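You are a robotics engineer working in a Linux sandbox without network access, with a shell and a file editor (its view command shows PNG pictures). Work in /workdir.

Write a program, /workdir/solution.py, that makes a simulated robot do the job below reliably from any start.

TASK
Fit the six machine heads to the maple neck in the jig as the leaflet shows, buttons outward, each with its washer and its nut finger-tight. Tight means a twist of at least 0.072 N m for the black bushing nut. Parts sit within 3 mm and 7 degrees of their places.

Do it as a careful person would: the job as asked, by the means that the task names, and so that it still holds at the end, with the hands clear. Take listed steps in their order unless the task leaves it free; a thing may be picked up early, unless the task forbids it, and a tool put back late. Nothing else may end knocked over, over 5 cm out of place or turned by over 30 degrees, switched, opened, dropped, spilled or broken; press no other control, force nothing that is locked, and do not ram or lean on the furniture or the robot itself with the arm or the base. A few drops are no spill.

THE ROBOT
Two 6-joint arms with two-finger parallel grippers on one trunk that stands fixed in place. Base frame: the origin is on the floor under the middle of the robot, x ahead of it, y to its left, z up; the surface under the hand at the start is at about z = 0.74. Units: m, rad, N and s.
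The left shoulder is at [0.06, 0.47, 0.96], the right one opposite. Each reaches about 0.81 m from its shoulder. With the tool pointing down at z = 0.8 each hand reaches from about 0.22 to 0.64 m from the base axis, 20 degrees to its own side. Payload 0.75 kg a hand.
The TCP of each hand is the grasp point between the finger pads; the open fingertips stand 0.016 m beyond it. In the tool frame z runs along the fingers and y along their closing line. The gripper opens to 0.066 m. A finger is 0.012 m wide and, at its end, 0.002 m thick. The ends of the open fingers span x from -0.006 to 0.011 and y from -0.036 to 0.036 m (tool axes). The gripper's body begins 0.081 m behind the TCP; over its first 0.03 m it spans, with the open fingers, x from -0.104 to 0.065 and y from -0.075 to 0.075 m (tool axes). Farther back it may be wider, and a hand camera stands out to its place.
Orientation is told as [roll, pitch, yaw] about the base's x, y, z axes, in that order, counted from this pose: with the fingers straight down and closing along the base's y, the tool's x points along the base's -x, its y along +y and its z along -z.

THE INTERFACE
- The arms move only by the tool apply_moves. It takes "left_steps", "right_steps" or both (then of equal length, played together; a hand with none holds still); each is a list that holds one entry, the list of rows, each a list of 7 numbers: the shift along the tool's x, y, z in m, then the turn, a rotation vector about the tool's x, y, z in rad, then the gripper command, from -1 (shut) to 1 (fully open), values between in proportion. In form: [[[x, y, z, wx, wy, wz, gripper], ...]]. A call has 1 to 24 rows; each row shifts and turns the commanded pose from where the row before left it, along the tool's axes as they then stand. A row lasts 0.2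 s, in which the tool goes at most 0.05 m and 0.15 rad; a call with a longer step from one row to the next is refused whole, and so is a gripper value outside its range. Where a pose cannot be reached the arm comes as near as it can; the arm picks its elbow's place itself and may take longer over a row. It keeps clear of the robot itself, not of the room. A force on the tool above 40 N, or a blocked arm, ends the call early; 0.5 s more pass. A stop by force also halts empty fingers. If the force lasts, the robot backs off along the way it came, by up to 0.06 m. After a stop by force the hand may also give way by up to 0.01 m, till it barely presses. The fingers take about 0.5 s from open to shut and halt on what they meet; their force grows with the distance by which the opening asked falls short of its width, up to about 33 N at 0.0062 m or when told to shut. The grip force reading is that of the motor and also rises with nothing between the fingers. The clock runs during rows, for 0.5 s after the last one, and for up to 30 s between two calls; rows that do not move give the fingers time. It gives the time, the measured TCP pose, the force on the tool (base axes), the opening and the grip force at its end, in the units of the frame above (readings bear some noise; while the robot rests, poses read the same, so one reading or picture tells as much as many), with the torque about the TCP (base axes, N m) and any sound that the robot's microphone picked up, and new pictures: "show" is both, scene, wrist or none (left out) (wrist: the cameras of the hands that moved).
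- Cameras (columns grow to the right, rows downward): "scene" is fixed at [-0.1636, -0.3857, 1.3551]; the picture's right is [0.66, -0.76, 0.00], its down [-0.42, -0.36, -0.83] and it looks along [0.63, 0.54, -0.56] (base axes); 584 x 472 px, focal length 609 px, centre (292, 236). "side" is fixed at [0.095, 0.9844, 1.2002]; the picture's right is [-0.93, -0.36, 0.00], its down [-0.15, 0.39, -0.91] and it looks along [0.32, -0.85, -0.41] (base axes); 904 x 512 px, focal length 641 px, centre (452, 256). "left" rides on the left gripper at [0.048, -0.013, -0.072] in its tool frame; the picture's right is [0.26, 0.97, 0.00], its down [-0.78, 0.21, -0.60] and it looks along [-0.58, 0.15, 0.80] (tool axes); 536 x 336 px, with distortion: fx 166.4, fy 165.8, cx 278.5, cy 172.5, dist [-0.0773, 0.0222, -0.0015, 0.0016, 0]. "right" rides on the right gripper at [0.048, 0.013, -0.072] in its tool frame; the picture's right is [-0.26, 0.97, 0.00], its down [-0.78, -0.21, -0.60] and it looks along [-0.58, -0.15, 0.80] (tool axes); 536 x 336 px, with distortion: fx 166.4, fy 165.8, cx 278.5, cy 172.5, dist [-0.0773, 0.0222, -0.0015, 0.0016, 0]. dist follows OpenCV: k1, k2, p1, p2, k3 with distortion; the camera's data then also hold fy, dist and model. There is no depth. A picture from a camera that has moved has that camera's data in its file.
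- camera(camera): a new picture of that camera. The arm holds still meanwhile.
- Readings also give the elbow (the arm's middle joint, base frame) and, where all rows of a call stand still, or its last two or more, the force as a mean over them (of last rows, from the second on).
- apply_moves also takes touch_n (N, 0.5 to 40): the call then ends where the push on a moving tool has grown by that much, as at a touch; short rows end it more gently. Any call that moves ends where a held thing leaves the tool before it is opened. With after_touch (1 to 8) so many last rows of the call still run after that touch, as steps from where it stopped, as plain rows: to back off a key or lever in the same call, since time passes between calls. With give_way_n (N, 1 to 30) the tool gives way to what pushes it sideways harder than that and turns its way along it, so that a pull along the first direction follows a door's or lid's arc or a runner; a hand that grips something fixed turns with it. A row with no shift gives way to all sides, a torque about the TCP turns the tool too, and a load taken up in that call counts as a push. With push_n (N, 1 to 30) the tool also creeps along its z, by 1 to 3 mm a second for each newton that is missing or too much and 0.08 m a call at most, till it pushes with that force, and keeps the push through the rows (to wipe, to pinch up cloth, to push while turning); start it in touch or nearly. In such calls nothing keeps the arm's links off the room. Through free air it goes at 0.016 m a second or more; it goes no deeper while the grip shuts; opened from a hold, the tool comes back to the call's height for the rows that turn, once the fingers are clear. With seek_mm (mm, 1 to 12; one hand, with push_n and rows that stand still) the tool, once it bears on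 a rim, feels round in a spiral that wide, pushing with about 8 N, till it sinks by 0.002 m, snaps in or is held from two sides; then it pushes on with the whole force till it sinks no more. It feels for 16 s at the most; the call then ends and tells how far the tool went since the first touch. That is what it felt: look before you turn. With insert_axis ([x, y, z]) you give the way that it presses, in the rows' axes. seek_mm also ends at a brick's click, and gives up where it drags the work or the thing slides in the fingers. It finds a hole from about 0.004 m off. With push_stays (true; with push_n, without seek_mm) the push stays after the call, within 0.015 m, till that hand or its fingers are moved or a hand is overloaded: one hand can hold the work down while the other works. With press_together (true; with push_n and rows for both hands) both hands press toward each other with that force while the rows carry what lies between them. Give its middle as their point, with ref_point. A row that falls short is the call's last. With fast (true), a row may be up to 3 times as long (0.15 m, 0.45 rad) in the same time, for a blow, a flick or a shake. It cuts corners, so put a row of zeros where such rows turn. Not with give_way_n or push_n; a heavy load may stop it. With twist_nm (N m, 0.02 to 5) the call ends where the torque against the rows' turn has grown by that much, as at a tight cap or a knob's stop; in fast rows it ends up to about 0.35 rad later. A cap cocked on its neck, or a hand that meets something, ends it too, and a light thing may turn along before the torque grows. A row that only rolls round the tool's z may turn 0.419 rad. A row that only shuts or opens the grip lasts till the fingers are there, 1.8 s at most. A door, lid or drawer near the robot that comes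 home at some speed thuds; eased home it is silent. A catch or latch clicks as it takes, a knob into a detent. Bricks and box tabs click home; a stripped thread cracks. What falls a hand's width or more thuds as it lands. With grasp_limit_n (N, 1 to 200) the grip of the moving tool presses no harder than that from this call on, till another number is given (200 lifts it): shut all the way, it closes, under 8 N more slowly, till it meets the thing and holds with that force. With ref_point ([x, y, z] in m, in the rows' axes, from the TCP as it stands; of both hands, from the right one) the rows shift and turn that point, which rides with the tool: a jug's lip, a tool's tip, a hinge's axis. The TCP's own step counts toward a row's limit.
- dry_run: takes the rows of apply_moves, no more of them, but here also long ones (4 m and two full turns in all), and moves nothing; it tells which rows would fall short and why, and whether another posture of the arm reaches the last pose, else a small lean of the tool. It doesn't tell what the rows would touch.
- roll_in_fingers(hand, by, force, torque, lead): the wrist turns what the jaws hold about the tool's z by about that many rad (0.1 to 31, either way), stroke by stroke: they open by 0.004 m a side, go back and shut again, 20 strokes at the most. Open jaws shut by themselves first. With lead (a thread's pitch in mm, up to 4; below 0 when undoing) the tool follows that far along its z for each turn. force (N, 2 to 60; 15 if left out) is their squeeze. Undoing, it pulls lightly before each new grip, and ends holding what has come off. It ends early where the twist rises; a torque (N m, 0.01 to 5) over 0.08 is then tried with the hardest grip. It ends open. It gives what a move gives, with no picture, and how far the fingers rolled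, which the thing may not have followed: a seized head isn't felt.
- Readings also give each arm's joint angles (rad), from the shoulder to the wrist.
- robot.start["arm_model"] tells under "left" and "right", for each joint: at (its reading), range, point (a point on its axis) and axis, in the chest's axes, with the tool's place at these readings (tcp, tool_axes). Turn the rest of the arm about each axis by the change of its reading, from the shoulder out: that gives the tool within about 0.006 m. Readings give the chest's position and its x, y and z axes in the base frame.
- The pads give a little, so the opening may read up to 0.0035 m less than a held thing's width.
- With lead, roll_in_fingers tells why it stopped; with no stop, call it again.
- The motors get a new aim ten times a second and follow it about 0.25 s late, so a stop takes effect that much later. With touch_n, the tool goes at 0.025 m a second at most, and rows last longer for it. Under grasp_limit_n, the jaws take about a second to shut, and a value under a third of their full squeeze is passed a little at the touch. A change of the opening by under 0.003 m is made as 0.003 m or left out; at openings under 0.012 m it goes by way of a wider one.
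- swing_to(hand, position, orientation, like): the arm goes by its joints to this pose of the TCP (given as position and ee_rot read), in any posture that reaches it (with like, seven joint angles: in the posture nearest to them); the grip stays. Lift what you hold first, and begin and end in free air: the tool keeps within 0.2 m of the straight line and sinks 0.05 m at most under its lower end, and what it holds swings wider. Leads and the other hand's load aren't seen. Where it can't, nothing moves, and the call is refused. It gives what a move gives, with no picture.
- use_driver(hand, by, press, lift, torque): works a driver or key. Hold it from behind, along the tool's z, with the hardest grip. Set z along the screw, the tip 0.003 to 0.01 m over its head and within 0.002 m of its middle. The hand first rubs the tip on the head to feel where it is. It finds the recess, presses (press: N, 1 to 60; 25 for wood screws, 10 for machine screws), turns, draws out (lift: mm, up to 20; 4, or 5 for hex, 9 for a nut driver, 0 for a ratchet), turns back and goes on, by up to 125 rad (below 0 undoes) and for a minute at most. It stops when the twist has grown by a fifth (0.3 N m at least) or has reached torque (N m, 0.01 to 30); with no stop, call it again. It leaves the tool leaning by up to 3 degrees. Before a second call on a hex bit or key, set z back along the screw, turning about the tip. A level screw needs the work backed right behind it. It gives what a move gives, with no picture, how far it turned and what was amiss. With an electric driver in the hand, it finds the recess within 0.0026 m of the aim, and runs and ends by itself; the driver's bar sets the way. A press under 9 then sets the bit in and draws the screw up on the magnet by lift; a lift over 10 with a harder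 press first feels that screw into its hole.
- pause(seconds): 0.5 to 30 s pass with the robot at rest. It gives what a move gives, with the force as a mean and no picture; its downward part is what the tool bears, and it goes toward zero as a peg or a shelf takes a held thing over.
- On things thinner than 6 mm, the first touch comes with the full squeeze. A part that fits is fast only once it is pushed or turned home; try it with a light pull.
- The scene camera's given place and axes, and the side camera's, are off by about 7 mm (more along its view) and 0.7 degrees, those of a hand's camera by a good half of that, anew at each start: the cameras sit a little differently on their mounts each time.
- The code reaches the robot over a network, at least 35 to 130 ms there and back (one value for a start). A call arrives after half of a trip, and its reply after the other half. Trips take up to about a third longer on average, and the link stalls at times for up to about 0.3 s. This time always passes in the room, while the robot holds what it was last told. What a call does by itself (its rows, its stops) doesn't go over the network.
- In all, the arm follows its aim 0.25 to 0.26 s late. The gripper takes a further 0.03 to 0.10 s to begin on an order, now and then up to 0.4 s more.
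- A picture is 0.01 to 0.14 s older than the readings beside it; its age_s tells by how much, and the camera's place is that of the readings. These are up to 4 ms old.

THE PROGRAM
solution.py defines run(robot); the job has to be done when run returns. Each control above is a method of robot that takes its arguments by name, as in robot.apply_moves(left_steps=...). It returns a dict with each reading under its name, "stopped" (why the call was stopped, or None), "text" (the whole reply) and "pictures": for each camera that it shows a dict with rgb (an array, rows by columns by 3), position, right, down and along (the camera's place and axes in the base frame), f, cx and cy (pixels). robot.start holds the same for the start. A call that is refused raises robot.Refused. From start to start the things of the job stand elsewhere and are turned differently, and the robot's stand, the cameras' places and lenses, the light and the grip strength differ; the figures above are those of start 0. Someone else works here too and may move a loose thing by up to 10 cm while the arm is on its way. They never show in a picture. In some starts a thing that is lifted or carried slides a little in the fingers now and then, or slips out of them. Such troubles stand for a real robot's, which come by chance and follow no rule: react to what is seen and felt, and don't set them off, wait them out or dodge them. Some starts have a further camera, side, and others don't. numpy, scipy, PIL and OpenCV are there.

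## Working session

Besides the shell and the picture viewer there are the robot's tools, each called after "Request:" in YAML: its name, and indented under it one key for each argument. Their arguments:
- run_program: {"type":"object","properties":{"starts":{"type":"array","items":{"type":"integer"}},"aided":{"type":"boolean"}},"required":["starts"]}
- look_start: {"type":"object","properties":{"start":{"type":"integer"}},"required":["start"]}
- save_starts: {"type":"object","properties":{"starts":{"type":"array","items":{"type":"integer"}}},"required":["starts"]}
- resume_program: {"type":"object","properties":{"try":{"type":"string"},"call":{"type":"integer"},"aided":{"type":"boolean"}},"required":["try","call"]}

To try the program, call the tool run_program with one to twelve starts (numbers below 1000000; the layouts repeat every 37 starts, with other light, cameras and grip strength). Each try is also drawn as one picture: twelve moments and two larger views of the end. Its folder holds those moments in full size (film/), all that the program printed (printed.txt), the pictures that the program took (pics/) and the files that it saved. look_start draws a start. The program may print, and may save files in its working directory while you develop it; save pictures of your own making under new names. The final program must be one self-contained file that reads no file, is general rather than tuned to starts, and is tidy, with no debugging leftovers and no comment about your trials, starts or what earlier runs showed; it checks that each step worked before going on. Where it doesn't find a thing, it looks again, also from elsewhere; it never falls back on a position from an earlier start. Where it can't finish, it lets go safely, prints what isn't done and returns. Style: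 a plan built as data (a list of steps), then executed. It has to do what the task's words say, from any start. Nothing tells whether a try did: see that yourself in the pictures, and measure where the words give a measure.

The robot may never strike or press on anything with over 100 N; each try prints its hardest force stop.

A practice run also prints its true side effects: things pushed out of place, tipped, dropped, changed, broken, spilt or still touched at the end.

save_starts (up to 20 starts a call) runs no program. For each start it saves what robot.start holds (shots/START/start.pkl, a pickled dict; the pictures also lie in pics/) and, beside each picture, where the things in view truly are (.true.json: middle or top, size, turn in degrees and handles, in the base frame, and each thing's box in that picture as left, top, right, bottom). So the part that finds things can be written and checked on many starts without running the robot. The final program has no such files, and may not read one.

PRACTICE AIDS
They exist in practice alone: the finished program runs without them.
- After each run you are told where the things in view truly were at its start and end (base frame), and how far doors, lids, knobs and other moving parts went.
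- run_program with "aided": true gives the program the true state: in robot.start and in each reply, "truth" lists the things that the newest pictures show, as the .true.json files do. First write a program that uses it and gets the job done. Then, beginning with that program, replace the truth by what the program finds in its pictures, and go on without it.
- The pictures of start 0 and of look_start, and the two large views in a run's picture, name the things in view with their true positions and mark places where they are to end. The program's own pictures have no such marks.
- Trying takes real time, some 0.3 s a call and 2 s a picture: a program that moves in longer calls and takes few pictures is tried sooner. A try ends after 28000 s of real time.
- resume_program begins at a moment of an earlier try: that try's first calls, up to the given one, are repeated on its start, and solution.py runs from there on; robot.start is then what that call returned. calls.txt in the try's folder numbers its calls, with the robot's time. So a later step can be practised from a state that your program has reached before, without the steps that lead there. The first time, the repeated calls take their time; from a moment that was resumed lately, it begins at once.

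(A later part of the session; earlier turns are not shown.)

View /workdir/runs/036_start122/film.png

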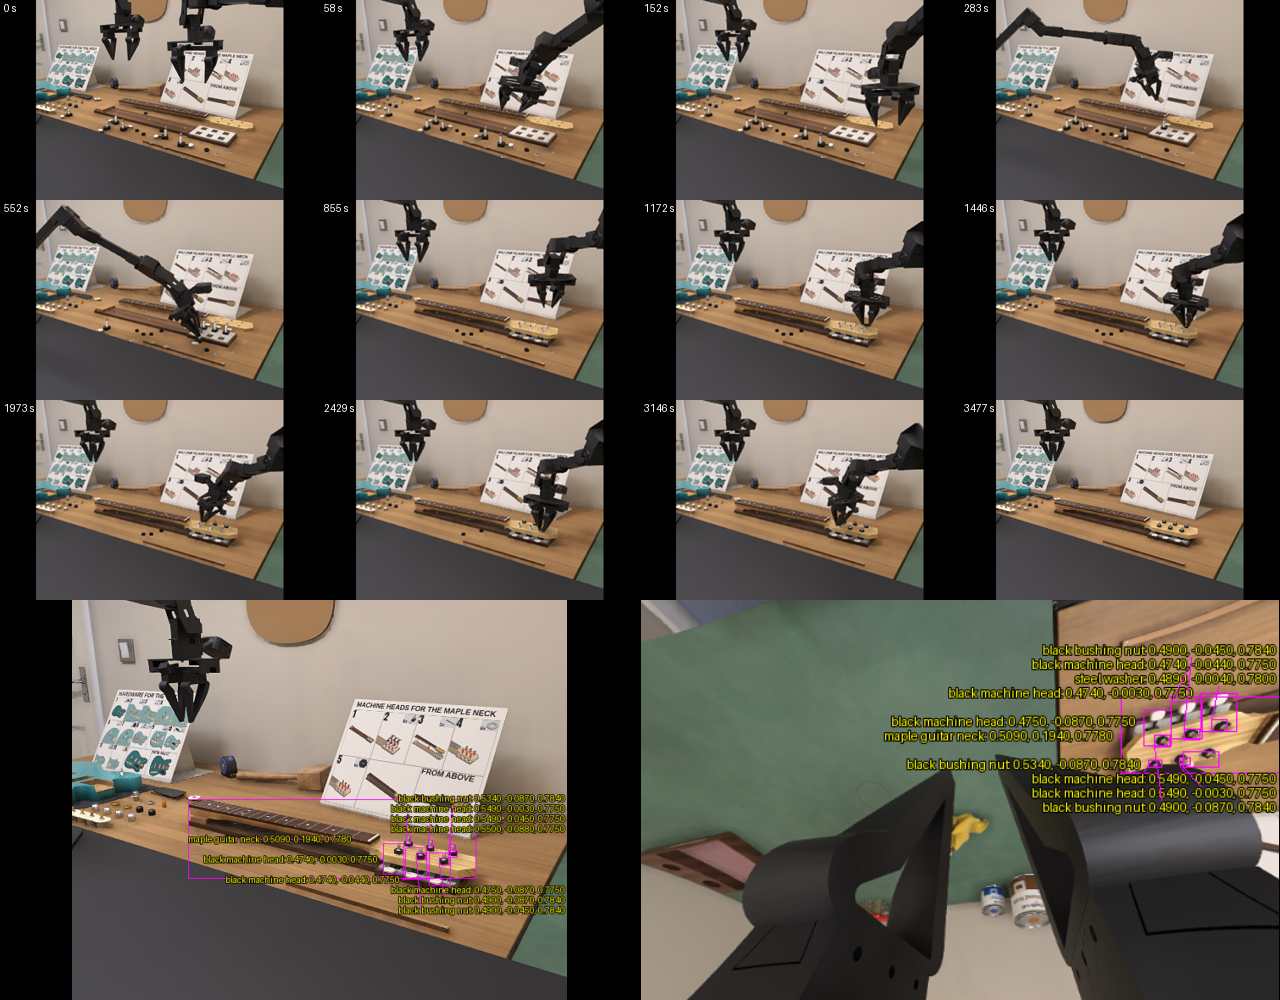

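```bash
cd /workdir; cat src/i_posts.py src/j_run.py; sed -n 240,430p src/g_job.py
```

```text
    # Washers and nuts.

    def post_costs(self, kind, index, height):
        """For each arm, the cost of each tilt and heading of the hand with a part `height` up the post."""
        ground = self.ground(*[self.fitted.get((each.name, index)) for each in (HEAD, WASHER, NUT)])
        return {arm: grip_costs(arm, kind, POSTS[index] + height * UP, ground) for arm in self.arms}

    def slip_over(self, pose):
        """Pass the held ring over the post at `pose` and centre it there, clear above the threaded sleeve."""
        arm = self.hand[0]
        self.insist(self.bring(shifted(pose, (POST_TOP + 17 * MM) * UP)))
        for _ in range(3):
            arm.swoop(self.holding_at(pose, POST_TOP - MM), 8 * MM, 3.5 * MM)
            log('  over', mm((self.carried() - pose)[:3, 3]), np.round(arm.efforts(), 1), tru(arm, self.hand[1].kind.name, self.carried()[:3, 3]))
            arm.settle(self.holding_at(pose, ROUND_POST), across=0.45 * MM, height=2 * MM, turn=1.0 * DEG, tries=6)
            log('  centred', mm((self.carried() - pose)[:3, 3]), np.round(arm.efforts(), 1), mm(arm.width), tru(arm, self.hand[1].kind.name, self.carried()[:3, 3]))
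            self.check_grip()
            if self.carried()[2, 3] < POST_TOP - 2 * MM:
                return
            arm.move(self.holding_at(pose, POST_TOP + 16 * MM), stride=0.004)
            self.insist(arm.look())
        raise Setback("the post does not go through the hole")

    def seen_on_post(self, view, kind, index, height, doubt=0.3 * MM):
        """The part as the view shows it about `height` up the post."""
        shaft = [prism(ring(4.5), height / MM + kind.height / MM, 47.5) + POSTS[index], prism(ring(3.0), 47.5, 59) + POSTS[index]]
        spread = np.r_[0.7 * MM, 0.7 * MM, doubt, 0.02, 0.02, 0.3]
        tries = [fit_part([view], Part(kind, frame(POSTS[index] + height * UP, rot_z(yaw))), spread, (2, 1.5, 1), shaft * (kind is WASHER))
                 for yaw in ((0.0, 0.35, 0.7) if kind is NUT else (0.0,))]
        part = max(tries, key=lambda part: part.quality)
        log('  on post', kind.name, mm(part.place - POSTS[index]), round(part.yaw / DEG), round(part.quality, 2), tru(view.arm, kind.name, part.place))
        return part

    def press_washer(self, index):
        """Work a washer that hangs on the sleeve's shoulder down with the half-shut fingers; gives the arm and how low they came."""
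        turn = self.count("press", index)
        costs = {arm: costs + (turn > 1) * 0.8 * np.abs(wrap(HEADINGS - 2.0 * turn))
                 for arm, costs in self.post_costs(NUT, index, TURNING_HEIGHT).items()}
        arm = min(self.arms, key=lambda arm: costs[arm].min())
        i, j = np.unravel_index(costs[arm].argmin(), costs[arm].shape)
        pose = grip_pose(WASHER, POSTS[index] + NUT_SEAT * UP, HEADINGS[j], TILTS[i])
        self.travel(arm, shifted(pose, 0.026 * UP), 12.5 * MM, height=0.07)
        arm.swoop(shifted(pose, 7 * MM * UP), 9 * MM, 2 * MM)
        self.touch_down(arm, pose, arm.pose[2, 3] - pose[2, 3])
        for radius in (1.5 * MM, 2.5 * MM):
            if arm.pose[2, 3] > pose[2, 3] + 1.8 * MM:
                arm.stir(shifted(pose, (arm.pose - pose)[2, 3] * UP), POSTS[index] + THREAD_START * UP, spiral(radius, 2), PUSH)
                self.touch_down(arm, pose, arm.pose[2, 3] - pose[2, 3])
        rise = (arm.pose - pose)[2, 3]
        log('  pressed', round(TILTS[i] / DEG), round(HEADINGS[j] / DEG), mm((arm.pose - pose)[:3, 3]), np.round(arm.efforts(), 1), tru(arm, 'washer', pose[:3, 3]))
        arm.move(shifted(pose, 0.012 * UP), stride=0.003, free=False)
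        arm.opening = GRIPS[WASHER.name].opening
        self.rise(arm, 0.075)
        return arm, rise

    def fit_washer(self, index):
        def lies_flat(view, quality):
            return steel_round(view, POSTS[index]) and self.seen_on_post(view, WASHER, index, WASHER_SEAT + 0.5 * MM).quality > quality

        seat = frame(POSTS[index] + WASHER_SEAT * UP)
        if (WASHER.name, index) not in self.fitted:
            axes = self.fetch(WASHER, seat, self.post_costs(WASHER, index, ROUND_POST - 3 * MM))
            arm = self.hand[0]
            self.slip_over(frame(POSTS[index], axes))
            self.fitted[WASHER.name, index] = self.let_go(seat)
            self.rise(arm, 0.075)
            if lies_flat(arm.look(), 0.82):
                return
        arm, rise = self.press_washer(index)
        if lies_flat(arm.look(), 0.7 if rise > 2.2 * MM else 0.5):
            return
        if rise > 2.2 * MM:
            raise Setback("the washer hangs on the sleeve")
        if not any(lies_flat(self.look_at(seat[:3, 3], 0.13, swing), 0.5) for swing in (-0.7, 0.7)):
            del self.fitted[WASHER.name, index]
            self.look_round(seat[:3, 3])
            raise Setback("the washer is not on its post")

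    def start_nut(self, index):
        """Set a nut on the sleeve and give it its first turn, bearing down."""
        if (NUT.name, index) in self.fitted:
            return
        poses = self.post_costs(NUT, index, THREAD_START - 2 * MM)
        strokes = {arm: np.array([stroke_costs(costs, steps) + 6 / steps for steps in START_STEPS]) for arm, costs in poses.items()}
        axes = self.fetch(NUT, frame(POSTS[index] + NUT_SEAT * UP), {arm: costs.min(0) for arm, costs in strokes.items()})
        arm, first = self.hand[0], frame(POSTS[index], axes)
        hand = self.holding_at(first)
        stroke = START_STEPS[strokes[arm][:, tilt_index(hand), np.abs(wrap(HEADINGS - hand_heading(hand))).argmin()].argmin()] * NOTCH
        way = [first @ frame(axes=rot_z(-turn)) for turn in np.linspace(0, stroke, 2 + int(stroke / 0.08))]
        self.slip_over(first)
        arm.grip(0.0, force=TIGHTENING_GRIP)
        where = lambda: (mm((self.carried() - first)[:3, 3]), np.round(arm.efforts(), 1), mm(arm.width), tru(arm, 'nut', self.carried()[:3, 3]))
        arm.swoop(self.holding_at(first, THREAD_START + MM), 6 * MM, 1.5 * MM)
        log('  down', *where())
        arm.stir(self.holding_at(first, THREAD_START), POSTS[index] + THREAD_START * UP, spiral(1.3 * MM, 2)[::-1], TOUCH)
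        log('  stirred', *where())
        self.check_grip()
        turn = [self.holding_at(pose, THREAD_START) for pose in way]
        self.fitted[NUT.name, index], self.hand = Part(NUT, shifted(way[-1], (THREAD_START - stroke * LEAD) * UP)), None
        arm.move(*turn, free=False, force=PUSH)
        log('  turned', round(stroke / DEG), mm((arm.pose - turn[-1])[:3, 3]), np.round(arm.efforts(), 1), mm(arm.width), tru(arm, 'nut', turn[-1][:3, 3]))
        arm.grip(NUT_OPENING)

    def stroke_nut(self, nut, strokes, warily):
        """Go back, grip the nut and turn it; tells what the fingers felt. Near its seat it is turned notch by notch."""
        arm, start = strokes.arm, to_flats(strokes.heading, nut)
        start = max(0.0, start) if start < strokes.length - 2 * NOTCH else 0.0
        arm.move(*strokes.sweep(nut, start), free=False)
        miss = mm((arm.pose - strokes.pose(nut, start))[:3, 3])
        arm.settle(strokes.pose(nut, start), across=1.5 * MM, height=1.8 * MM, turn=2 * DEG, tries=6)
        miss2 = mm((arm.pose - strokes.pose(nut, start))[:3, 3])
        widths = [arm.grip(0.0, force=TIGHTENING_GRIP)]
        if widths[0] < ACROSS_FLATS - 1.5 * MM:
            log('  nothing', miss2, mm(widths))
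            arm.grip(NUT_OPENING)
            return "nothing"
        free_run = start + (nut.place[2] - NUT_SEAT - 0.55 * MM) / LEAD * (not warily)
        ends = np.linspace(start, strokes.length, 1 + round((strokes.length - start) / NOTCH))[1:]
        for end in ends[(ends > free_run) | (ends == ends[-1])]:
            arm.move(*strokes.sweep(nut, end), free=False, force=TOUCH if nut.place[2] > NUT_SEAT + 2.5 * MM else TOUCH / 2)
            widths.append(arm.width)
            if (ride := widths[-1] - min(widths)) > RIDE:
                break
        log(f'  {(THREAD_START - nut.place[2]) * 1000:.2f}', round(start / DEG), round(end / DEG), miss, miss2, mm((arm.pose - strokes.pose(nut, end))[:3, 3]), mm(widths)[:1], mm(widths)[1:][-4:], arm.reply[arm.side + '_torque'][2], tru(arm, 'nut', nut.place))
        arm.grip(NUT_OPENING)
        askew, stopped = wrap(strokes.heading - start - nut.yaw, NUT.period), ride > RIDE and min(widths) < ACROSS_FLATS + 1.3 * MM
        if stopped or min(widths) < ACROSS_FLATS + 0.45 * MM:
            turned = end - start - askew - stopped * (widths[-1] - ACROSS_FLATS) / NUT.radius
        else:
            turned = end - start + 3 * NOTCH * (abs(askew) < NOTCH)
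        nut.pose = nut.pose @ frame(-turned * LEAD * UP, rot_z(-turned))
        return "stop" if stopped else "flats" if widths[0] < ACROSS_FLATS + 0.45 * MM else "corners"

    def tighten_nut(self, index):
        """Turn the nut down until the fingers, twice running, ride up from its flats; that takes twice the twist that is asked for."""
        nut = self.fitted[NUT.name, index]
        clear, grazing = (self.post_costs(NUT, index, TURNING_HEIGHT + lift) for lift in (0.0, 2.5 * MM))
        poses = {arm: np.minimum(clear[arm], grazing[arm] + 3.0) for arm in self.arms}
        lowest, felt = min(nut.place[2], NUT_SEAT) - 2.5 * MM, []
        while nut.place[2] > lowest and felt[-2:] != ["stop"] * 2 and felt[-3:] != ["nothing"] * 3 and len(felt) < 120:
            if not felt or felt[-1] == "corners" and nut.place[2] < NEARLY_HOME:
                strokes = best_strokes(poses, POSTS[index], nut)
                self.travel(strokes.arm, shifted(strokes.pose(nut, 0.0), 0.025 * UP), NUT_OPENING, height=0.068)
                strokes.arm.move(strokes.pose(nut, 0.0), stride=0.004)
            felt.append(self.stroke_nut(nut, strokes, warily="stop" in felt[-2:]))
        self.rise(strokes.arm, 0.075)
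        view = strokes.arm.look()
        low, high = (self.seen_on_post(view, NUT, index, height, 0.7 * MM) for height in (NUT_SEAT + 0.4 * MM, THREAD_START))
        if high.quality > max(0.6, low.quality + 0.15):
            nut.pose = high.pose
            raise Setback("the nut has not gone down the thread")
        if felt[-1] == "nothing" and low.quality < 0.5:
            del self.fitted[NUT.name, index]
            self.look_round(POSTS[index])
        if felt[-2:] != ["stop"] * 2:
            raise Setback("the nut is not tight on its washer")


# ------------------------------------------------------------------------------------------------ the plan

Step = namedtuple("Step", "stage what action arguments", defaults=((),))
PLACES = range(len(POSTS))
PLAN = [Step("jig", "find the jig", Job.find_jig),
        Step("jig", "calibrate the arms on the jig", Job.calibrate),
        Step("parts", "find the parts", Job.survey),
        Step("room", "make room round the jig", Job.make_room),
        Step("neck", "keep the neck off the plate", Job.uncover_heads),
        *[Step("neck", f"seat machine head {k + 1}", Job.seat_head, (k,)) for k in PLACES],
        Step("neck", "refine the calibration", Job.recalibrate),
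        Step("neck", "lay the heel on its rest", Job.rest_heel),
        Step("neck", "lower the neck over the posts", Job.lower_neck),
        Step("neck", "align the neck", Job.align_neck),
        *[Step(f"washer {k + 1}", f"fit washer {k + 1}", Job.fit_washer, (k,)) for k in PLACES],
        *[Step(f"nut {k + 1}", f"{verb} nut {k + 1}", action, (k,))
          for k in PLACES for verb, action in (("start", Job.start_nut), ("tighten", Job.tighten_nut))]]
ATTEMPTS = 8


def attempt(job, what, action, *arguments):
    """Tells whether the action went through."""
    try:
        action(job, *arguments)
    except (Setback, job.robot.Refused, ValueError) as trouble:
        print(f"{job.time:5.0f} s  {what}: {trouble}")
        return False
    print(f"{job.time:5.0f} s  {what}: done")
    return True


def carry_out(job, plan):
    """Go through the plan; after a setback, take it up again where that step's stage begins. Gives the steps left undone."""
    at, setbacks = 0, Counter()
    while at < len(plan):
        step = plan[at]
        if attempt(job, step.what, step.action, *step.arguments):
            at += 1
            continue
        setbacks[step.what] += 1
        if not any(attempt(job, "recover", Job.recover) for _ in range(3)) or setbacks[step.what] == ATTEMPTS:
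            break
        at = [each.stage for each in plan].index(step.stage)
    return plan[at:]


def run(robot):
    job = Job(robot)
    undone = carry_out(job, PLAN)
    attempt(job, "stand clear", Job.stand_clear)
    print("Not done: " + ", ".join(step.what for step in undone) if undone else "All six machine heads are fitted.")
            raise Setback(f"the {part.kind.name} is not where it was")
        part.pose, part.quality = found.pose, found.quality

    def touch_down(self, arm, goal, start=0.0, look=False):
        """Lower the fingertips toward `goal`, from `start` above it, until they come no lower; they keep bearing down."""
        arm.move(shifted(goal, start * UP), stride=0.002, free=False)
        for _ in range(20):
            before = arm.pose[2, 3] - goal[2, 3]
            arm.press(TOUCH, shifted(goal, before * UP) if before > 3 * MM else None, look=look)
            log('  touch', mm(arm.pose[:3, 3] - goal[:3, 3]), np.round(arm.efforts(), 1))
            if arm.pose[2, 3] - goal[2, 3] > before - 0.6 * MM or before < -5 * MM:
                return

    def pick_up(self, carry):
        """Grip and lift the part; gives the pose that it is to have at the carry's target."""
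        arm, part, yaw = carry.arm, carry.part, carry.part.yaw
        kind, grip = part.kind, GRIPS[part.kind.name]
        log('carry', kind.name, round(carry.cost, 1), arm.side, round(carry.tilt / DEG), round(carry.heading / DEG), round(wrap(carry.turn) / DEG), mm(part.place), mm(carry.target))
        flat = kind is not HEAD or part.leans

        def goal():
            if part.leans or kind is NUT:
                turn = wrap(part.yaw - carry.heading, np.pi if part.leans else kind.period)
            else:
                turn = (kind is HEAD) * wrap(part.yaw - yaw)
            return grip_pose(kind, foothold(part), carry.heading + turn, carry.tilt)

        self.failed_grips.append((part.place, carry.heading))
        self.relocate(part, self.snap(arm, shifted(goal(), (HOVER + 8 * MM * (kind is HEAD)) * UP), grip.opening))
        for height in (HOVER - 8 * MM, 10 * MM, 4 * MM):
            arm.move(shifted(goal(), height * UP), stride=0.005)
        if flat:
            self.stand_astride(arm, part, goal)
        else:
            arm.move(goal(), stride=0.002, free=False)
        held = inverse(arm.pose) @ (frame(part.place * [1, 1, 0] + part.floor * UP, rot_z(part.yaw)) if kind is not HEAD else part.pose)
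        width = arm.grip(0.0, force=grip.force)
        log('  gripped', mm(width), mm(held[:3, 3]), mm((inverse(arm.pose) @ part.pose)[:3, 3]))
        if abs(width - grip.width) > 2 * MM:
            arm.grip(grip.opening)
            self.misses.append(part.place)
            self.look_round(part.place)
            raise Setback(f"the fingers missed the {kind.name}")
        self.failed_grips.pop()
        self.loose.remove(part)
        self.hand = (arm, part, frame(held[:3, 3] * [1, 0, 1], held[:3, :3]))
        if not flat and not part.floor:
            arm.move(shifted(arm.pose, 15 * MM * UP), stride=0.005, rest=3, look=True)
            self.insist(arm.seen())
        return frame(carry.target, rot_z(carry.turn + (yaw if kind is HEAD else part.yaw + wrap(carry.heading - hand_heading(arm.pose)))))

    def stand_astride(self, arm, part, goal):
        """Set the fingertips down on both sides of a flat part; `goal` gives their pose for the part as it is last seen."""
        for attempt in range(3):
            if attempt:
                arm.move(shifted(goal(), 5 * MM * UP), stride=0.003)
            arm.settle(shifted(goal(), 4 * MM * UP), across=1.0 * MM, height=2.5 * MM, turn=2 * DEG, tries=3)
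            self.touch_down(arm, goal(), look=True)
            view = arm.seen()
            found = fit_part([view], part, ON_BENCH * [0.25, 0.25, 0.2, 1, 1, 0.2], (2, 1.5, 1), finger_blocks(view))
            log('  near', mm(found.place - part.place), round(found.quality, 2))
            if found.quality > 0.6:
                part.pose = found.pose
            miss = (inverse(goal()) @ arm.pose)[:3, 3]
            if abs(miss[0]) < 1.6 * MM * -goal()[2, 2] and abs(miss[1]) < 2.5 * MM and arm.pose[2, 3] < goal()[2, 3] + 1.5 * MM:
                return

    def holds(self):
        arm, part, _ = self.hand
        return arm.width > GRIPS[part.kind.name].width - 3.6 * MM

    def check_grip(self):
        if not self.holds():
            raise Setback(f"the {self.hand[1].kind.name} slipped out of the fingers")

    def inspect(self, view):
        """Tells whether the view shows the held part well; if so, takes its pose in the fingers from there."""
        self.check_grip()
        arm, part, held = self.hand
        best = in_fingers(view, part.kind, held)
        log('  in hand', mm(rot_z(-hand_heading(view.tips)) @ (best.pose - view.tips @ held)[:3, 3]), np.round(rotvec(view.tips[:3, :3].T @ best.pose[:3, :3] @ held[:3, :3].T) / DEG), round(best.quality, 2), mm(arm.width), mm(best.place), tru(arm, part.kind.name, best.place))
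        if best.quality > 0.52:
            seen = inverse(view.tips) @ best.pose
            self.hand = (arm, part, frame(seen[:3, 3], held[:3, :3]) if part.kind is WASHER else seen)
        return best.quality > 0.52

    def insist(self, view):
        """Have the held part taken afresh if it does not show well; where that does not help, the light is at fault."""
        if not self.inspect(view) and self.count("slid", len(self.fitted)) % 3:
            raise Setback(f"the {self.hand[1].kind.name} does not sit well in the fingers")

    def holding_at(self, pose, rise=0.0):
        """The fingertips' pose that has the held part `rise` above `pose`."""
        return shifted(pose @ inverse(self.hand[2]), rise * UP)

    def carried(self):
        return self.hand[0].pose @ self.hand[2]

    def headroom(self, goal):
        """The least height at which the held part goes to the fingertip pose `goal`; it would roll or topple if it fell far."""
        (arm, part, held), ground = self.hand, self.ground()
        points = np.vstack([hand_points(0.02), *blocks_of(Part(part.kind, held))])
        for height in GRIPS[part.kind.name].lowest + np.array([0.03, 0.048, 0.076]):
            end = arm.solve(self.within_reach(arm, at_height(goal, height)))
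            if end is not None:
                way = arm.arc(end, height)
                way = np.linspace([arm.q, *way[:-1]], way, 4).reshape(-1, 6)
                poses = [at_height(pose, max(height, pose[2, 3]) - 0.014) for pose in map(arm.pose_at, way)]
                if not any(ground.crowding(apply(pose, points)) for pose in poses):
                    return height
        return TRAVEL_HEIGHT

    def bring(self, pose):
        """Carry the held part to `pose`, keeping low as far as the jig's side; gives a view of it there."""
        arm, goal = self.hand[0], self.holding_at(pose)
        if self.carried()[0, 3] < KERB_X + 0.03 < pose[0, 3]:
            kerb = frame([KERB_X, *goal[1:3, 3]], goal[:3, :3])
            kerb = at_height(kerb, self.headroom(kerb))
            if kerb[2, 3] < TRAVEL_HEIGHT and arm.solve(kerb) is not None:
                self.travel(arm, kerb, height=kerb[2, 3])
                self.check_grip()
        view = self.snap(arm, goal, height=self.headroom(goal))
        self.check_grip()
        return view

    def let_go(self, pose):
        self.check_grip()
        (arm, part, _), self.hand = self.hand, None
        arm.grip(GRIPS[part.kind.name].opening)
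        return Part(part.kind, pose, 1.0)

    def lay_down(self, pose, wary=True):
        """Set the held part on the bench; where it may hang lower than known, the hand feels its way down."""
        arm, part, _ = self.hand
        self.taken_spots.append(pose[:3, 3])
        sure = self.inspect(self.bring(shifted(pose, (0.04 if part.kind is HEAD else 0.02) * UP)))
        clear = 0.03 if part.kind is HEAD and not sure else 6 * MM
        arm.move(self.holding_at(pose, clear + 2 * MM), stride=0.005)
        self.touch_down(arm, self.holding_at(pose), clear - 4 * MM)
        arm.follow([arm.q], free=False)
        rise = (self.carried() - pose)[2, 3]
        if wary and rise > clear - 2 * MM:
            raise Setback(f"the {part.kind.name} does not come down on the bench")
        self.taken_spots.pop()
        self.loose.append(self.let_go(frame(self.carried()[:3, 3] * [1, 1, 0], rot_z(heading_of(self.carried()[:, 0])))))
        self.rise(arm, 0.075)
        if not sure or rise > 2.5 * MM or pose[2, 2] < np.cos(5 * DEG):
            self.look_round(pose[:3, 3])

    def put_aside(self):
        """Lay the held part on a free spot: about upright where the hand can tip it so far, or else so that the next grip can."""
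        def cost(laid):
            tips = self.holding_at(laid.pose)
            total = min(grip_cost(arm, kind, tips, ground), 30 + strain(arm, tips)) + min(ground.crowding(footprint(kind, laid.pose)), 20)
            if laid.leans and kind is HEAD:
                onward = grip_pose(kind, foothold(laid), laid.yaw + np.pi, RIGHTING_TILT)
                return total + 15 + min(10, *(grip_cost(each, kind, onward, ground) for each in self.arms))
            return total + 8 * np.arccos(min(1.0, laid.pose[2, 2]))

        (arm, part, held), ground, kind = self.hand, self.ground(), self.hand[1].kind
        attitudes = [axes for tilt in np.arange(-36, 49, 6) * DEG if (axes := hand_axes(0.0, tilt) @ held[:3, :3])[2, 2] > np.cos(26 * DEG)]
        options = itertools.product(self.free_spots(kind, ground), HEADINGS[::2], [*attitudes, part.pose[:3, :3]])
        laid = min((Part(kind, resting(kind, rot_z(yaw) @ axes, spot)) for spot, yaw, axes in options), key=cost)
        log('aside', mm(laid.place), round(cost(laid), 1), round(hand_heading(self.holding_at(laid.pose)) / DEG), round(np.arccos(min(1, laid.pose[2, 2])) / DEG))
        self.lay_down(laid.pose, wary=self.count("aside", part) < 3)

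    def recover(self):
        """After a setback: put down what is held, let go of anything else, and look for what has fallen."""
        if self.trail:
            self.take_neck_back()
        if self.hand and self.holds():
            self.put_aside()
        for arm in self.arms:
            if not arm.opening:
                arm.grip(np.clip(arm.width + 0.012, NUT_OPENING, FULL_OPENING))
        if self.hand:
            (arm, part, _), self.hand = self.hand, None
            place = arm.pose[:3, 3]
            log('LOST', part.kind.name, mm(place), tru(arm, part.kind.name, place))
            self.doubts += part.kind is HEAD
            for index, post in enumerate(POSTS):
                if part.kind is not HEAD and apart(place, post) < 8 * MM:
                    self.fitted.setdefault((part.kind.name, index), Part(part.kind, frame(post + THREAD_START * UP)))
            self.look_round(place)

    def stand_clear(self):
        for arm in sorted(self.arms, key=lambda arm: -arm.pose[2, 3]):
            arm.grip(max(arm.opening, NUT_OPENING))
            self.park(arm)

    # Machine heads.
```

```bash
cd /workdir; cat runs/036_start118/printed.txt; cat t118.py; echo ----; cat t113.py; echo ----; cat t116.py; echo; cat ov.py; cat exp.py; cat build.sh
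```

```text
   24 s  find the jig: done
   96 s  calibrate the arms on the jig: done
  140 s  find the parts: done
  140 s  make room round the jig: done
  140 s  keep the neck off the plate: done
  275 s  seat machine head 1: done
  366 s  seat machine head 2: done
  431 s  seat machine head 3: done
  537 s  seat machine head 4: done
  633 s  seat machine head 5: done
  724 s  seat machine head 6: done
  724 s  refine the calibration: done
  786 s  lay the heel on its rest: done
  845 s  lower the neck over the posts: done
  910 s  align the neck: done
  956 s  fit washer 1: done
  998 s  fit washer 2: done
 1135 s  fit washer 3: the washer is not on its post
 1135 s  recover: done
 1518 s  fit washer 3: the washer is not on its post
 1518 s  recover: done
 1595 s  fit washer 3: the fingers missed the washer
 1595 s  recover: done
 1776 s  fit washer 3: the washer is not on its post
 1776 s  recover: done
 1858 s  fit washer 3: the washer hangs on the sleeve
 1858 s  recover: done
 1953 s  fit washer 3: the washer is not on its post
 1953 s  recover: done
 1953 s  fit washer 3: no washer is found within reach
 1953 s  recover: done
 1953 s  fit washer 3: no washer is found within reach
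 1953 s  recover: done
 1971 s  stand clear: done
Not done: fit washer 3, fit washer 4, fit washer 5, fit washer 6, start nut 1, tighten nut 1, start nut 2, tighten nut 2, start nut 3, tighten nut 3, start nut 4, tighten nut 4, start nut 5, tighten nut 5, start nut 6, tighten nut 6
import cv2,sys,glob,numpy as np
ims=[]
for n in sys.argv[2].split(','):
    f=glob.glob(f'runs/{sys.argv[1]}/pics/{int(n):03d}_*.png')[0];im=cv2.imread(f);x=240 if 'right' in f else 245
    im=cv2.resize(im[85:160,x:x+75],None,fx=5,fy=5,interpolation=cv2.INTER_CUBIC)
    cv2.putText(im,f.split('/')[-1],(3,16),0,.55,(0,0,255),2);ims.append(im)
while len(ims)%4:ims.append(0*ims[0])
cv2.imwrite('v/a.png',np.vstack([np.hstack(ims[i:i+4]) for i in range(0,len(ims),4)]))
----
import cv2,sys,glob,numpy as np,json
ims=[]
for n in sys.argv[2].split(','):
    f=glob.glob(f'runs/{sys.argv[1]}/pics/{int(n):03d}_*.png')[0];im=cv2.imread(f)
    im=cv2.resize(im[40:280,150:450],None,fx=1.4,fy=1.4,interpolation=cv2.INTER_CUBIC)
    cv2.putText(im,f.split('/')[-1],(3,16),0,.55,(0,0,255),2);ims.append(im)
while len(ims)%4:ims.append(0*ims[0])
cv2.imwrite('v/a.png',np.vstack([np.hstack(ims[i:i+4]) for i in range(0,len(ims),4)]))
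----
from ov import *
O=pickle.load(open('hover.pkl','rb'))
def tilt(o):return np.arccos(-o['view'].tips[2,2])/DEG
def comp(o,e):
    a=along(hand_heading(o['view'].tips));return np.array([e@a,e@np.cross(UP,a),e[2]])*1e3
if __name__=='__main__':
    for lo,hi in((0,10),(10,20),(20,27),(27,33),(33,39),(39,60)):
        E=np.array([comp(o,o['e']) for o in O if lo<=tilt(o)<hi]);print(lo,hi,len(E),E.mean(0).round(2),E.std(0).round(2))
    for o in O:
        if tilt(o)>39 or np.hypot(*o['e'][:2])>.0019:print(o['run'],o['n'],o['step'],o['view'].arm.side,round(tilt(o)),o['view'].q.round(2),comp(o,o['e']).round(1))

# overlay helper: from ov import *; V,L=load('026s6','state67')
from lib import *
from mont import mont
def load(r,state=None):
    import glob
    p='runs/'+r.replace('s','_start')
    st=p+'/'+state+'.pkl' if state else sorted(glob.glob(p+'/state*.pkl'),key=lambda f:int(f.split('state')[-1][:-4]))[-1]
    return run_views(p,st)
def at(V,n):
    while n not in V:n-=1
    return V[n]
def lab(im,t):
    im=np.ascontiguousarray(im);cv2.putText(im,str(t),(3,14),0,.5,(255,0,0),1);return im
_run=run
def run(robot):
    global attempt,log
    at,plain,began=attempt,log,time.time()
    def log(*a):
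        plain(*a)
        if time.time()-began>9300:raise RuntimeError('real time is up')
    def attempt(job,what,*a):
        n=ROBOT[0].n
        if not what.startswith('seat') or len(job.fitted)<int(what[-1]):log('==',what,round(ROBOT[0].last['t']),'real',round(time.time()-began))
        ok=at(job,what,*a)
        if ROBOT[0].n>n:save_state(job,f'state{ROBOT[0].n}',quiet=True)
        return ok
    try:_run(record(robot))
    except Exception:traceback.print_exc(file=sys.stdout)
    plain('cpu',round(time.process_time()))
    print(' '*2000+'.')
#!/bin/bash
# build.sh [exp file]: lib.py for offline use; solution.py = lib + devtools + experiment
cd /workdir; cat src/*.py devtools.py > lib.py
if [ -n "$1" ]; then cat lib.py $1 > solution.py; else cat src/*.py > solution.py; fi
python3 -m py_compile solution.py
```

```bash
cd /workdir; ls runs/036_start118; cat runs/036_start118/pics/536_right.json; sed -n '528,548p' runs/036_start118/calls.txt | cut -c1-260; sed -n 1,80p src/c_view.py; sed -n 180,235p src/c_view.py; sed -n 75,129p src/e_cell.py
```

```text
calls.txt
film
film.png
pics
printed.txt
solution.py
{"position": [0.5551, -0.0506, 0.8461], "right": [-0.4586, 0.871, 0.1762], "down": [0.1779, -0.1043, 0.9786], "along": [0.8706, 0.4802, -0.1071], "f": 166.4, "cx": 278.5, "cy": 172.5, "fy": 165.8, "dist": [-0.0773, 0.0222, -0.0015, 0.0016, 0], "model": "radial", "age_s": 0.031}528 1114.2 s apply_moves
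529 1115.6 s apply_moves
530 1127.0 s apply_moves
531 1128.1 s apply_moves
532 1133.5 s apply_moves
533 1135.1 s apply_moves
534 1144.7 s apply_moves
535 1150.2 s apply_moves
536 1151.4 s apply_moves
537 1155.8 s apply_moves
538 1158.2 s apply_moves
539 1162.1 s apply_moves
540 1165.9 s apply_moves
541 1169.3 s apply_moves
542 1171.8 s apply_moves
543 1177.2 s apply_moves
544 1182.6 s apply_moves
545 1183.8 s apply_moves
546 1186.5 s apply_moves
547 1189.7 s apply_moves
548 1192.0 s apply_moves
# ------------------------------------------------------------------------------------------------ cameras

def finger_corners(width, side, length=0.025):
    """The corners of a finger's end piece, in the frame of the fingertips."""
    corners = []
    for back in (0.0, length):
        inner, outer = width / 2 + 0.095 * back, width / 2 + 1.65 * MM + 0.438 * back
        corners += [[x, side * y, -back] for y in (inner, outer) for x in (4.93 * MM + 0.203 * back, -4.93 * MM - 0.351 * back)]
    return np.array(corners)


def sample(image, pixels):
    if image.ndim == 3:
        return np.stack([sample(layer, pixels) for layer in np.moveaxis(image, -1, 0)], -1)
    return map_coordinates(image, [pixels[..., 1], pixels[..., 0]], order=1, cval=np.nan)


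class View:
    """A picture from a hand's camera, with the pose from which it was taken."""

    def __init__(self, picture, arm):
        self.rgb = np.asarray(picture["rgb"])
        self.focal = np.array([picture["f"], picture.get("fy", picture["f"])])
        self.centre = np.array([picture["cx"], picture["cy"]]) - 0.5
        self.dist = np.array(picture.get("dist", np.zeros(5)), float)
        self.arm, self.q, self.width = arm, arm.q.copy(), arm.width
        self.locate()

    def locate(self):
        self.pose = self.arm.camera_pose(self.q, self.arm.errors, self.arm.base)
        self.tips = self.arm.pose_at(self.q)

    @property
    @functools.lru_cache(maxsize=6)
    def tones(self):
        """Channels in which black, white, bare metal and maple stand out from the bench; a mirror may have any colour."""
        colours = self.rgb + np.float32(12)
        red, green, blue = np.moveaxis(colours, -1, 0)
        return {"black": red + 2 * np.maximum(0, red - 1.12 * blue), "white": blue, "steel": blue / red,
                "maple": (red + green) / 2, "mirror": colours}

    def clear(self):
        """1 where the fingers are not in the way, else 0."""
        mask = np.ones(self.rgb.shape[:2], np.uint8)
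        for side in (-1, 1):
            shape = np.vstack([finger_corners(self.width, side, back) for back in (0.02, 0.045, 0.07)])
            cv2.fillConvexPoly(mask, cv2.convexHull(self.project(apply(self.tips, shape)).astype(np.int32)), 0)
        mask[int(0.8 * len(mask)):] = 0
        return cv2.erode(mask, np.ones((5, 5), np.uint8))

    def sees(self, points):
        ahead = (points - self.pose[:3, 3]) @ self.pose[:3, 2] > 0.02
        return ahead & (np.nan_to_num(sample(self.clear, self.project(points))) > 0.5)

    def project(self, points, pose=None):
        pose = self.pose if pose is None else pose
        local = (np.asarray(points, float) - pose[:3, 3]) @ pose[:3, :3]
        depth = np.maximum(local[..., 2], 1e-4)
        x, y = np.clip(local[..., 0] / depth, -9, 9), np.clip(local[..., 1] / depth, -9, 9)
        k1, k2, p1, p2, k3 = self.dist
        r2 = x * x + y * y
        scale = 1 + r2 * (k1 + r2 * (k2 + r2 * k3))
        bent = [x * scale + 2 * p1 * x * y + p2 * (r2 + 2 * x * x), y * scale + p1 * (r2 + 2 * y * y) + 2 * p2 * x * y]
        return np.clip(np.stack(bent, -1) * self.focal + self.centre, -5000, 5000)

    def from_above(self, image, xs, ys, height):
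        """`image` as it lies on a level plane; rows go with `xs` and columns with `ys`."""
        x, y = np.meshgrid(xs, ys, indexing="ij")
        pixels = self.project(np.stack([x, y, np.full_like(x, height)], -1)).astype(np.float32)
        return cv2.remap(image, pixels[..., 0], pixels[..., 1], cv2.INTER_LINEAR)

    def across(self, points, tangents, outward, pose=None):
        """Where edges of a model lie in the picture, and their outward normals there."""
        pixels = self.project(points, pose)
        way = self.project(points + 1e-4 * tangents, pose) - pixels
        normals = np.c_[way[:, 1], -way[:, 0]] / (np.linalg.norm(way, axis=1, keepdims=True) + 1e-12)
        return pixels, normals * np.sign(np.sum((self.project(points + 1e-4 * outward, pose) - pixels) * normals, 1))[:, None]


    return pose, np.linalg.inv(np.linalg.inv(information)[:6, :6] + np.diag(np.r_[[0.15 * MM] * 3, [1e-3] * 3] ** 2))


def fit_fingers(views):
    """The camera's place on the hand, from the outline of the fingers, with its information matrix."""
    arm = views[0].arm
    mount, values = inverse(TCP_TO_TIPS) @ arm.mount, np.r_[arm.errors[6:12], 0]
    for span in (4, 3, 2, 2):
        pose, outlines = mount @ twist(values), []
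        for view, side in itertools.product(views, (-1, 1)):
            corners = finger_corners(view.width, side)
            hull = cv2.convexHull(view.project(corners, pose).astype(np.float32), returnPoints=False).ravel()
            for i, j in zip(hull, np.roll(hull, -1)):
                if min(i, j) < 4:
                    points = np.linspace(corners[i], corners[j], 14)[1:-1]
                    tangents = np.tile(unit(corners[j] - corners[i]), (12, 1))
                    pixels, normals = view.across(points, tangents, points - corners.mean(0), pose)
                    found, inside, outside, sound = edges(view.rgb.max(2).astype(np.float32), pixels, normals, span, -1)
                    sound &= (inside < 85) & (outside - inside > 45)
                    outlines.append((points[sound], found[sound], normals[sound]))
        points, found, normals = map(np.vstack, zip(*outlines))

        def misses(x):
            return np.sum((views[0].project(points, mount @ twist(x)) - found) * normals, 1) + x[6]

        values, information = refine(misses, values, (np.zeros(7), np.r_[[0.01] * 3, [0.02] * 3, 0.1]), span / 5)
    spread = np.linalg.inv(information)[:6, :6] + np.diag(np.r_[[0.15 * MM] * 3, [2e-3] * 3] ** 2)
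    return values[:6], np.linalg.inv(spread)


ERROR_SPREAD = np.r_[[0.015] * 3, [0.04] * 3, [6 * MM] * 3, [0.008] * 3, [0.7 * MM] * 3, [0.006, 0.006, 0.001]]


def calibrate(arms, sightings, mounts):
    """Fit the jig's place and both arms' errors to the `sightings` of the plate and the `mounts` seen."""
    roots = [np.linalg.cholesky(information).T for _, _, information in sightings]

    def unpack(x):
        return inverse(frame(x[:3], rot_z(x[3]))), {arm: x[4 + 18 * i:22 + 18 * i] for i, arm in enumerate(arms)}

    def misses(x):
        base, errors = unpack(x)
        parts = [root @ untwist(inverse(pose) @ view.arm.camera_pose(view.q, errors[view.arm], base))
                 for root, (view, pose, _) in zip(roots, sightings)]
        parts += [np.linalg.cholesky(information).T @ (errors[arm][6:12] - mount) for arm, (mount, information) in mounts.items()]
        return np.concatenate([*parts, *[errors[arm] / ERROR_SPREAD for arm in arms], [(x[2] - BENCH_Z) / (2 * MM)]])

    jig = inverse(arms[0].base)
    start = np.concatenate([jig[:3, 3], [heading_of(jig[:, 0])], *[arm.errors for arm in arms]])
    for softness in (30.0, 3.0):
        start, _ = refine(misses, start, (start, np.ones(len(start))), softness)
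    base, errors = unpack(start)
    for arm in arms:
        arm.base, arm.errors = base, errors[arm]


        return arm.seen()

    def find_jig(self):
        """Look over the bench until the plate is seen, and move the frame's origin under it."""
        for (x, tilt), (arm, y) in itertools.product([(0.36, 8), (0.44, 22), (0.3, 0)], zip(self.arms[::-1], (-0.12, 0.12))):
            view = self.snap(arm, frame([x, y, 0.25], hand_axes(0.0, tilt * DEG)))
            score, plate = spot_plate(view, np.arange(0.25, 0.8, 2 * MM), np.arange(-0.4, 0.4, 2 * MM))
            if score > 0.75 and fit_plate(view, inverse(plate) @ view.pose):
                for each in self.arms:
                    each.base = inverse(plate) @ each.base
                return
        raise Setback("the jig's plate is not in sight")

    def sight_plate(self, view, doubt):
        """Add the view to the calibration if it shows the plate within `doubt` of where it is expected."""
        score, plate = spot_plate(view, np.arange(-0.06 - doubt, 0.06 + doubt, 2 * MM), np.arange(-0.084 - doubt, 0.084 + doubt, 2 * MM))
        fit = fit_plate(view, inverse(plate) @ view.pose) if score > 0.6 else None
        if fit:
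            self.sightings.append((view, *fit))
        return bool(fit)

    def calibrate(self):
        looks = [(0.26, 0, 10, 0.0, 66), (0.22, 70, 5, 0.0, 40), (0.27, 35, 35, -0.2, 20), (0.20, 0, 0, 0.15, 66),
                 (0.24, -35, 35, 0.2, 30), (0.22, -75, 5, 0.0, 50), (0.30, -50, 20, -0.2, 14), (0.20, 10, 42, 0.0, 66)]
        self.sightings, self.views = [], []
        for arm in self.arms[::-1]:
            views = []
            for distance, swing, tilt, aside, opening in looks:
                pose = self.vantage(arm, PLATE_TOP * UP, distance, swing * DEG, tilt * DEG, aside)
                views.append(self.snap(arm, pose, opening * MM, height=0.075))
            if sum(self.sight_plate(view, 0.03) for view in views) < 5:
                raise Setback(f"the {arm.side} camera does not make out the plate")
            self.mounts[arm] = fit_fingers(views)
            self.views += views
        self.recalibrate()

    def recalibrate(self):
        calibrate(self.arms, self.sightings, self.mounts)
        for view in self.views:
            view.locate()

    def register(self, view):
        """Take the view's pose from the plate, if it shows, and keep the sighting; gives the change of pose."""
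        fit = fit_plate(view, view.pose, (4, 3, 2, 2))
        change = fit[0] @ inverse(view.pose) if fit else np.eye(4)
        view.pose, view.tips = change @ view.pose, change @ view.tips
        if fit and view.q[2] > BENT - 0.02:
            self.sightings.append((view, *fit))
        return change

    def look_at(self, place, distance=0.21, swing=0.0, arm=None):
        arm = arm or self.nearer(place)
        return self.snap(arm, self.vantage(arm, np.asarray(place, float), distance, swing), FULL_OPENING, height=0.1)
```

```bash
cd /workdir; sed -n 1,28p src/a_base.py; sed -n 1,140p src/b_arm.py; sed -n 1,24p src/g_job.py; cat t119.py
```

```text
"""Fit six machine heads, the neck, six washers and six nuts in the jig.

The arms are calibrated on the jig's white plate with the hands' cameras, which also find the parts. The job is
the list PLAN at the end of this file; each of its steps checks its outcome and raises a Setback if it is amiss.

Lengths are in metres and angles in radians. Places are given in the jig's frame: its origin lies on the
bench under the middle of the white plate, x points away from the robot, y toward the heel rest, z up.
"""
import contextlib
import functools
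import itertools
from collections import Counter, namedtuple
from dataclasses import dataclass

import cv2
import numpy as np
from scipy.ndimage import gaussian_filter1d, map_coordinates

MM = 1e-3
DEG = np.pi / 180
UP = np.array([0.0, 0.0, 1.0])
BENCH_Z = 0.74


class Setback(Exception):
    """A step did not work out; it may be tried again."""


# -------------------------------------------------------------------------------------------------- arms

JOINTS = [0, 1, 3, 4, 5, 6]
UPPER_ARM, FOREARM, WRIST_TO_TCP = np.array([0.05955, 0.0, 0.3]), 0.3, 0.1997
TCP_TO_TIPS = frame([3.3 * MM, 0, 15.7 * MM])
FULL_OPENING = 0.066
LOWEST = np.array([-3.0, -1.7, 0.33, -2.9, -1.75, -2.98])
HIGHEST = np.array([3.0, 1.195, 2.9, 2.9, 2.12, 2.98])
NOTICED = np.array([1.0, 2.0, 2.5, 2.0, 2.0, 2.0]) * 1e-3      # joint steps below this count as standing still
STIFFNESS = np.array([165.0, 165.0, 165.0, 40.0, 40.0, 40.0])  # N m per rad of lead
SHOULDER = np.arange(6) == 1
BENT = 0.62                                                    # with a straighter elbow, readings may be millimetres off


def wrist_reach(q):
    return abs(0.306 * np.sin(q[1] + 0.196) + FOREARM * np.sin(q[1] + q[2]))


def hindrance(reply):
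    """Why a move fell short, if it did."""
    return reply["stopped"] or ("it would meet the robot's body" if "robot's body" in reply["text"] else None)


class Arm:
    """One arm: its kinematics, its calibration and closed-loop moves of the point between its fingertips."""

    def __init__(self, robot, side):
        self.robot, self.side = robot, side
        mirror = 1.0 if side == "left" else -1.0
        self.signs = np.array([-mirror, 1, 1, -mirror, 1, -mirror])
        self.shoulder = np.array(robot.start["arm_model"][side]["point"][1]) + robot.start["chest position"]
        view, right = unit(np.array([-0.5765, 0.1532 * mirror, 0.8026])), np.array([0.2568 * mirror, 0.9665, 0])
        right = unit(right - view * (right @ view))
        self.mount = frame([0.048, -0.013 * mirror, -0.072], np.array([right, np.cross(view, right), view]).T)
        self.errors = np.zeros(18)                  # joint zeros, camera mount, shoulder
        self.base = frame([0, 0, -BENCH_Z])         # from the robot's base frame to the jig's
        self.opening, self.load = FULL_OPENING, 0.0
        self.read(robot.start)
        self.lead = self.dead_band(self.q)[0]       # how far the motors' aim is ahead of the readings

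    # Kinematics of the readings, in the robot's base frame.

    def forward(self, q, jacobian=False):
        q = q * self.signs
        waist = rot_z(q[0])
        elbow = self.shoulder + waist @ rot_y(q[1]) @ UPPER_ARM
        forearm = waist @ rot_y(q[1] + q[2])
        wrist = elbow + forearm[:, 2] * FOREARM
        rolled = forearm @ rot_z(q[3])
        axes = rolled @ rot_y(q[4]) @ rot_z(q[5])
        tcp = wrist + axes[:, 2] * WRIST_TO_TCP
        if not jacobian:
            return frame(tcp, axes)
        pins = np.array([UP, waist[:, 1], waist[:, 1], forearm[:, 2], rolled[:, 1], axes[:, 2]]) * self.signs[:, None]
        levers = tcp - np.array([self.shoulder, self.shoulder, elbow, wrist, wrist, wrist])
        return np.vstack([np.cross(pins, levers).T, pins.T])

    def backward(self, tcp):
        wrist = tcp[:3, 3] - tcp[:3, 2] * WRIST_TO_TCP - self.shoulder
        upper, crook = np.linalg.norm(UPPER_ARM), np.arctan2(UPPER_ARM[0], UPPER_ARM[2])
        cosine = (wrist @ wrist - upper ** 2 - FOREARM ** 2) / (2 * upper * FOREARM)
        if abs(cosine) > 1:
            return None
        bend, waist = np.arccos(cosine), heading_of(wrist)
        lift = (np.arctan2(np.hypot(*wrist[:2]), wrist[2]) - crook
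                - np.arctan2(FOREARM * np.sin(bend), upper + FOREARM * cosine))
        rest = (rot_z(waist) @ rot_y(lift + bend + crook)).T @ tcp[:3, :3]
        return self.signs * [waist, lift, bend + crook, np.arctan2(rest[1, 2], rest[0, 2]),
                             np.arccos(np.clip(rest[2, 2], -1, 1)), np.arctan2(rest[2, 1], -rest[2, 0])]

    def read(self, reply):
        self.reply = reply
        roll, pitch, yaw = reply[self.side + "_ee_rot"]
        axes = rot_z(yaw) @ rot_y(pitch) @ rot([roll, 0, 0]) @ FINGERS_DOWN
        q = np.array(reply[self.side + "_joint angles"])[JOINTS]
        rough = self.forward(q)
        miss = np.r_[reply[self.side + "_position"] - rough[:3, 3], rotvec(axes @ rough[:3, :3].T)]
        weights = np.array([10, 10, 10, 1, 1, 1.0])
        system = np.vstack([self.forward(q, True) * weights[:, None], np.eye(6)])
        self.q = q + np.linalg.lstsq(system, np.r_[miss * weights, np.zeros(6)], rcond=None)[0]
        self.width = reply[self.side + "_gripper_width"]

    # Calibrated poses, in the jig's frame.

    def footing(self, errors):
        return frame(self.shoulder) @ twist(errors[12:]) @ frame(-self.shoulder)

    def camera_pose(self, q, errors, base):
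        return base @ self.footing(errors) @ self.forward(q + errors[:6]) @ self.mount @ twist(errors[6:12])

    def pose_at(self, q):
        return self.base @ self.footing(self.errors) @ self.forward(q + self.errors[:6]) @ TCP_TO_TIPS

    @property
    def pose(self):
        return self.pose_at(self.q)

    @property
    def root(self):
        return apply(self.base, self.shoulder)

    def solve(self, pose, slack=0.0):
        """The joint readings that put the fingertips at `pose`, or None where it is out of reach."""
        q = self.backward(inverse(self.base @ self.footing(self.errors)) @ pose @ inverse(TCP_TO_TIPS))
        if q is None:
            return None
        q = wrap(q - self.errors[:6])
        fits = (q >= LOWEST - slack).all() and (q <= HIGHEST + slack).all() and q[4] > 0.12 - slack
        return q if fits else None

    def joints_for(self, pose):
        q = self.solve(pose, slack=0.025)
        if q is None:
            raise Setback(f"the {self.side} hand does not reach {np.round(pose[:3, 3], 3)}")
        return q

    # Moves.

    def dead_band(self, q):
        """The middle and the half width of the range of leads in which friction holds each joint still."""
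        reach, load = wrist_reach(q), self.load
        return (np.array([0, -44 * reach - 2.0 * load, -6 - 0.9 * load, 0, -4, 0]) * 1e-3,
                np.array([2.4, 2.5 + 25 * reach + 0.7 * load, 5.5, 2.6, 3.5, 2.4]) * 1e-3)

    def efforts(self):
        """The torques of the first three motors beyond the arm's own weight, from the force reading."""
        slopes, lever = self.forward(self.q, True), -WRIST_TO_TCP * self.forward(self.q)[:3, 2]
        force = self.reply.get(self.side + "_mean force") if not self.reply.get("stopped") else None
        return (slopes[:3].T + np.cross(slopes[3:].T, lever))[:3] @ (force or self.reply[self.side + "_ft_force"])

    def rows(self, aims):
        grip = 2 * self.opening / FULL_OPENING - 1
        poses = [self.forward(q) for q in [self.q + self.lead, *aims]]
        return [[*map(float, untwist(inverse(a) @ b)), float(grip)] for a, b in zip(poses, poses[1:])]

    def took(self, reply, aim, free):
        """Take in a reply. In free air the joints' dead bands tell how far the aim can be from the readings."""
        before = self.q
        self.read(reply)
        self.lead = aim - self.q

# ------------------------------------------------------------------------------------ finding and carrying

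SEATS = [frame(pocket - np.sign(pocket[0]) * np.array([2 * MM, 0, 0]) + POCKET_FLOOR * UP, rot_z(0.0 if pocket[0] > 0 else np.pi))
         for pocket in POCKETS]
POSTS = [seat[:3, 3] * [1, 1, 0] for seat in SEATS]
NECK_HOME = frame(REST_TOP * UP)
MISSEATED = [*[frame(4 * MM * UP, rot_z(yaw)) for yaw in np.arange(-20, 21, 5) * DEG],
             *[frame(2 * MM * UP + 1.5 * MM * along(way), rot(-lean * along(way + np.pi / 2)))
               for way in np.arange(8) * np.pi / 4 for lean in (0.15, 0.25)]]
SURVEY = [(-0.13, 0.6), (-0.13, 0.44), (0.05, 0.4), (-0.13, 0.28), (0.05, 0.18),
          (-0.13, 0.12), (-0.13, -0.02), (-0.13, -0.14), (0.06, -0.12)]
LOOKS_ROUND = [[(0.0, 0.0, -0.5), (0.0, 0.0, 0.5)],                             # rounds of looks: x, y and the camera's swing
               [(0.0, -0.07, 0.0), (0.0, 0.07, 0.0), (-0.06, 0.0, 0.0)],
               [(0.06, 0.0, -1.0), (0.0, 0.0, 1.1)]]
BENCH_X, BENCH_Y = np.arange(-0.25, 0.17, 1.25 * MM), np.arange(-0.23, 0.69, 1.25 * MM)
SPOTS = [np.array([x, y, 0.0]) for x in (-0.13, -0.115, -0.1) for y in np.arange(-0.15, 0.4, 0.015)]
RELAY_PRICE, KERB_X, NECK_SIDE = 3.0, -0.1, 0.058
TOUCH, PUSH = 3.0, 4.5      # N
NUT_OPENING, TIGHTENING_GRIP = 23 * MM, 27
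ACROSS_FLATS, RIDE = 13.3 * MM, 0.55 * MM       # the opening on a nut's flats, and how it grows once the nut resists


def blocks_of(part):
import re
from t116 import *
T={}
W=[o for o in O if o['step'][0]=='fit washer']
for o in W:
    txt=T.setdefault(o['run'],open('runs/'+o['run']+'/printed.txt',errors='ignore').read().replace('np.float64',''))
    m=re.search(r'^\[%d\]   in hand (\[[^\]]*\]) (\[[^\]]*\]) \(?([\d.]+)\)? [\d.]+ (\[[^\]]*\])'%o['n'],txt,re.M);o['corr']=np.array(eval(m[1]));o['q']=float(m[3])
    v=o['view'];A=rot_z(hand_heading(v.tips));o['prior']=frame(np.array(eval(m[4]))*MM-A@o['corr']*MM,A);o['d']=o['corr'][0]+comp(o,o['e'])[0]
    o['held']=inverse(v.tips)@o['prior']
pickle.dump(W,open('hoverw.pkl','wb'))
for lo,hi in((0,15),(15,27),(27,60)):
    print(lo,hi,np.sort([round(o['d'],1) for o in W if lo<=tilt(o)<hi]).tolist())
ims=[]
for o in W:
    if tilt(o)>27 and (abs(comp(o,o['e'])[0])>1.4 or tilt(o)>40):
        v=o['view'];a=o['prior'][:3,0]
        ims.append(lab(draw(v,[Part(WASHER,shifted(o['prior'],o['corr'][0]*MM*a)),Part(WASHER,shifted(o['prior'],o['d']*MM*a))],o['prior'][:3,3],half=22,scale=8,hidden_by=finger_blocks(v)),f"{o['run'][-7:]} t{tilt(o):.0f} est {o['corr'][0]} true {o['d']:.1f}"))
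while len(ims)%4:ims.append(0*ims[0])
cv2.imwrite('v/a.png',np.vstack([np.hstack(ims[i:i+4]) for i in range(0,len(ims),4)])[...,::-1])
```

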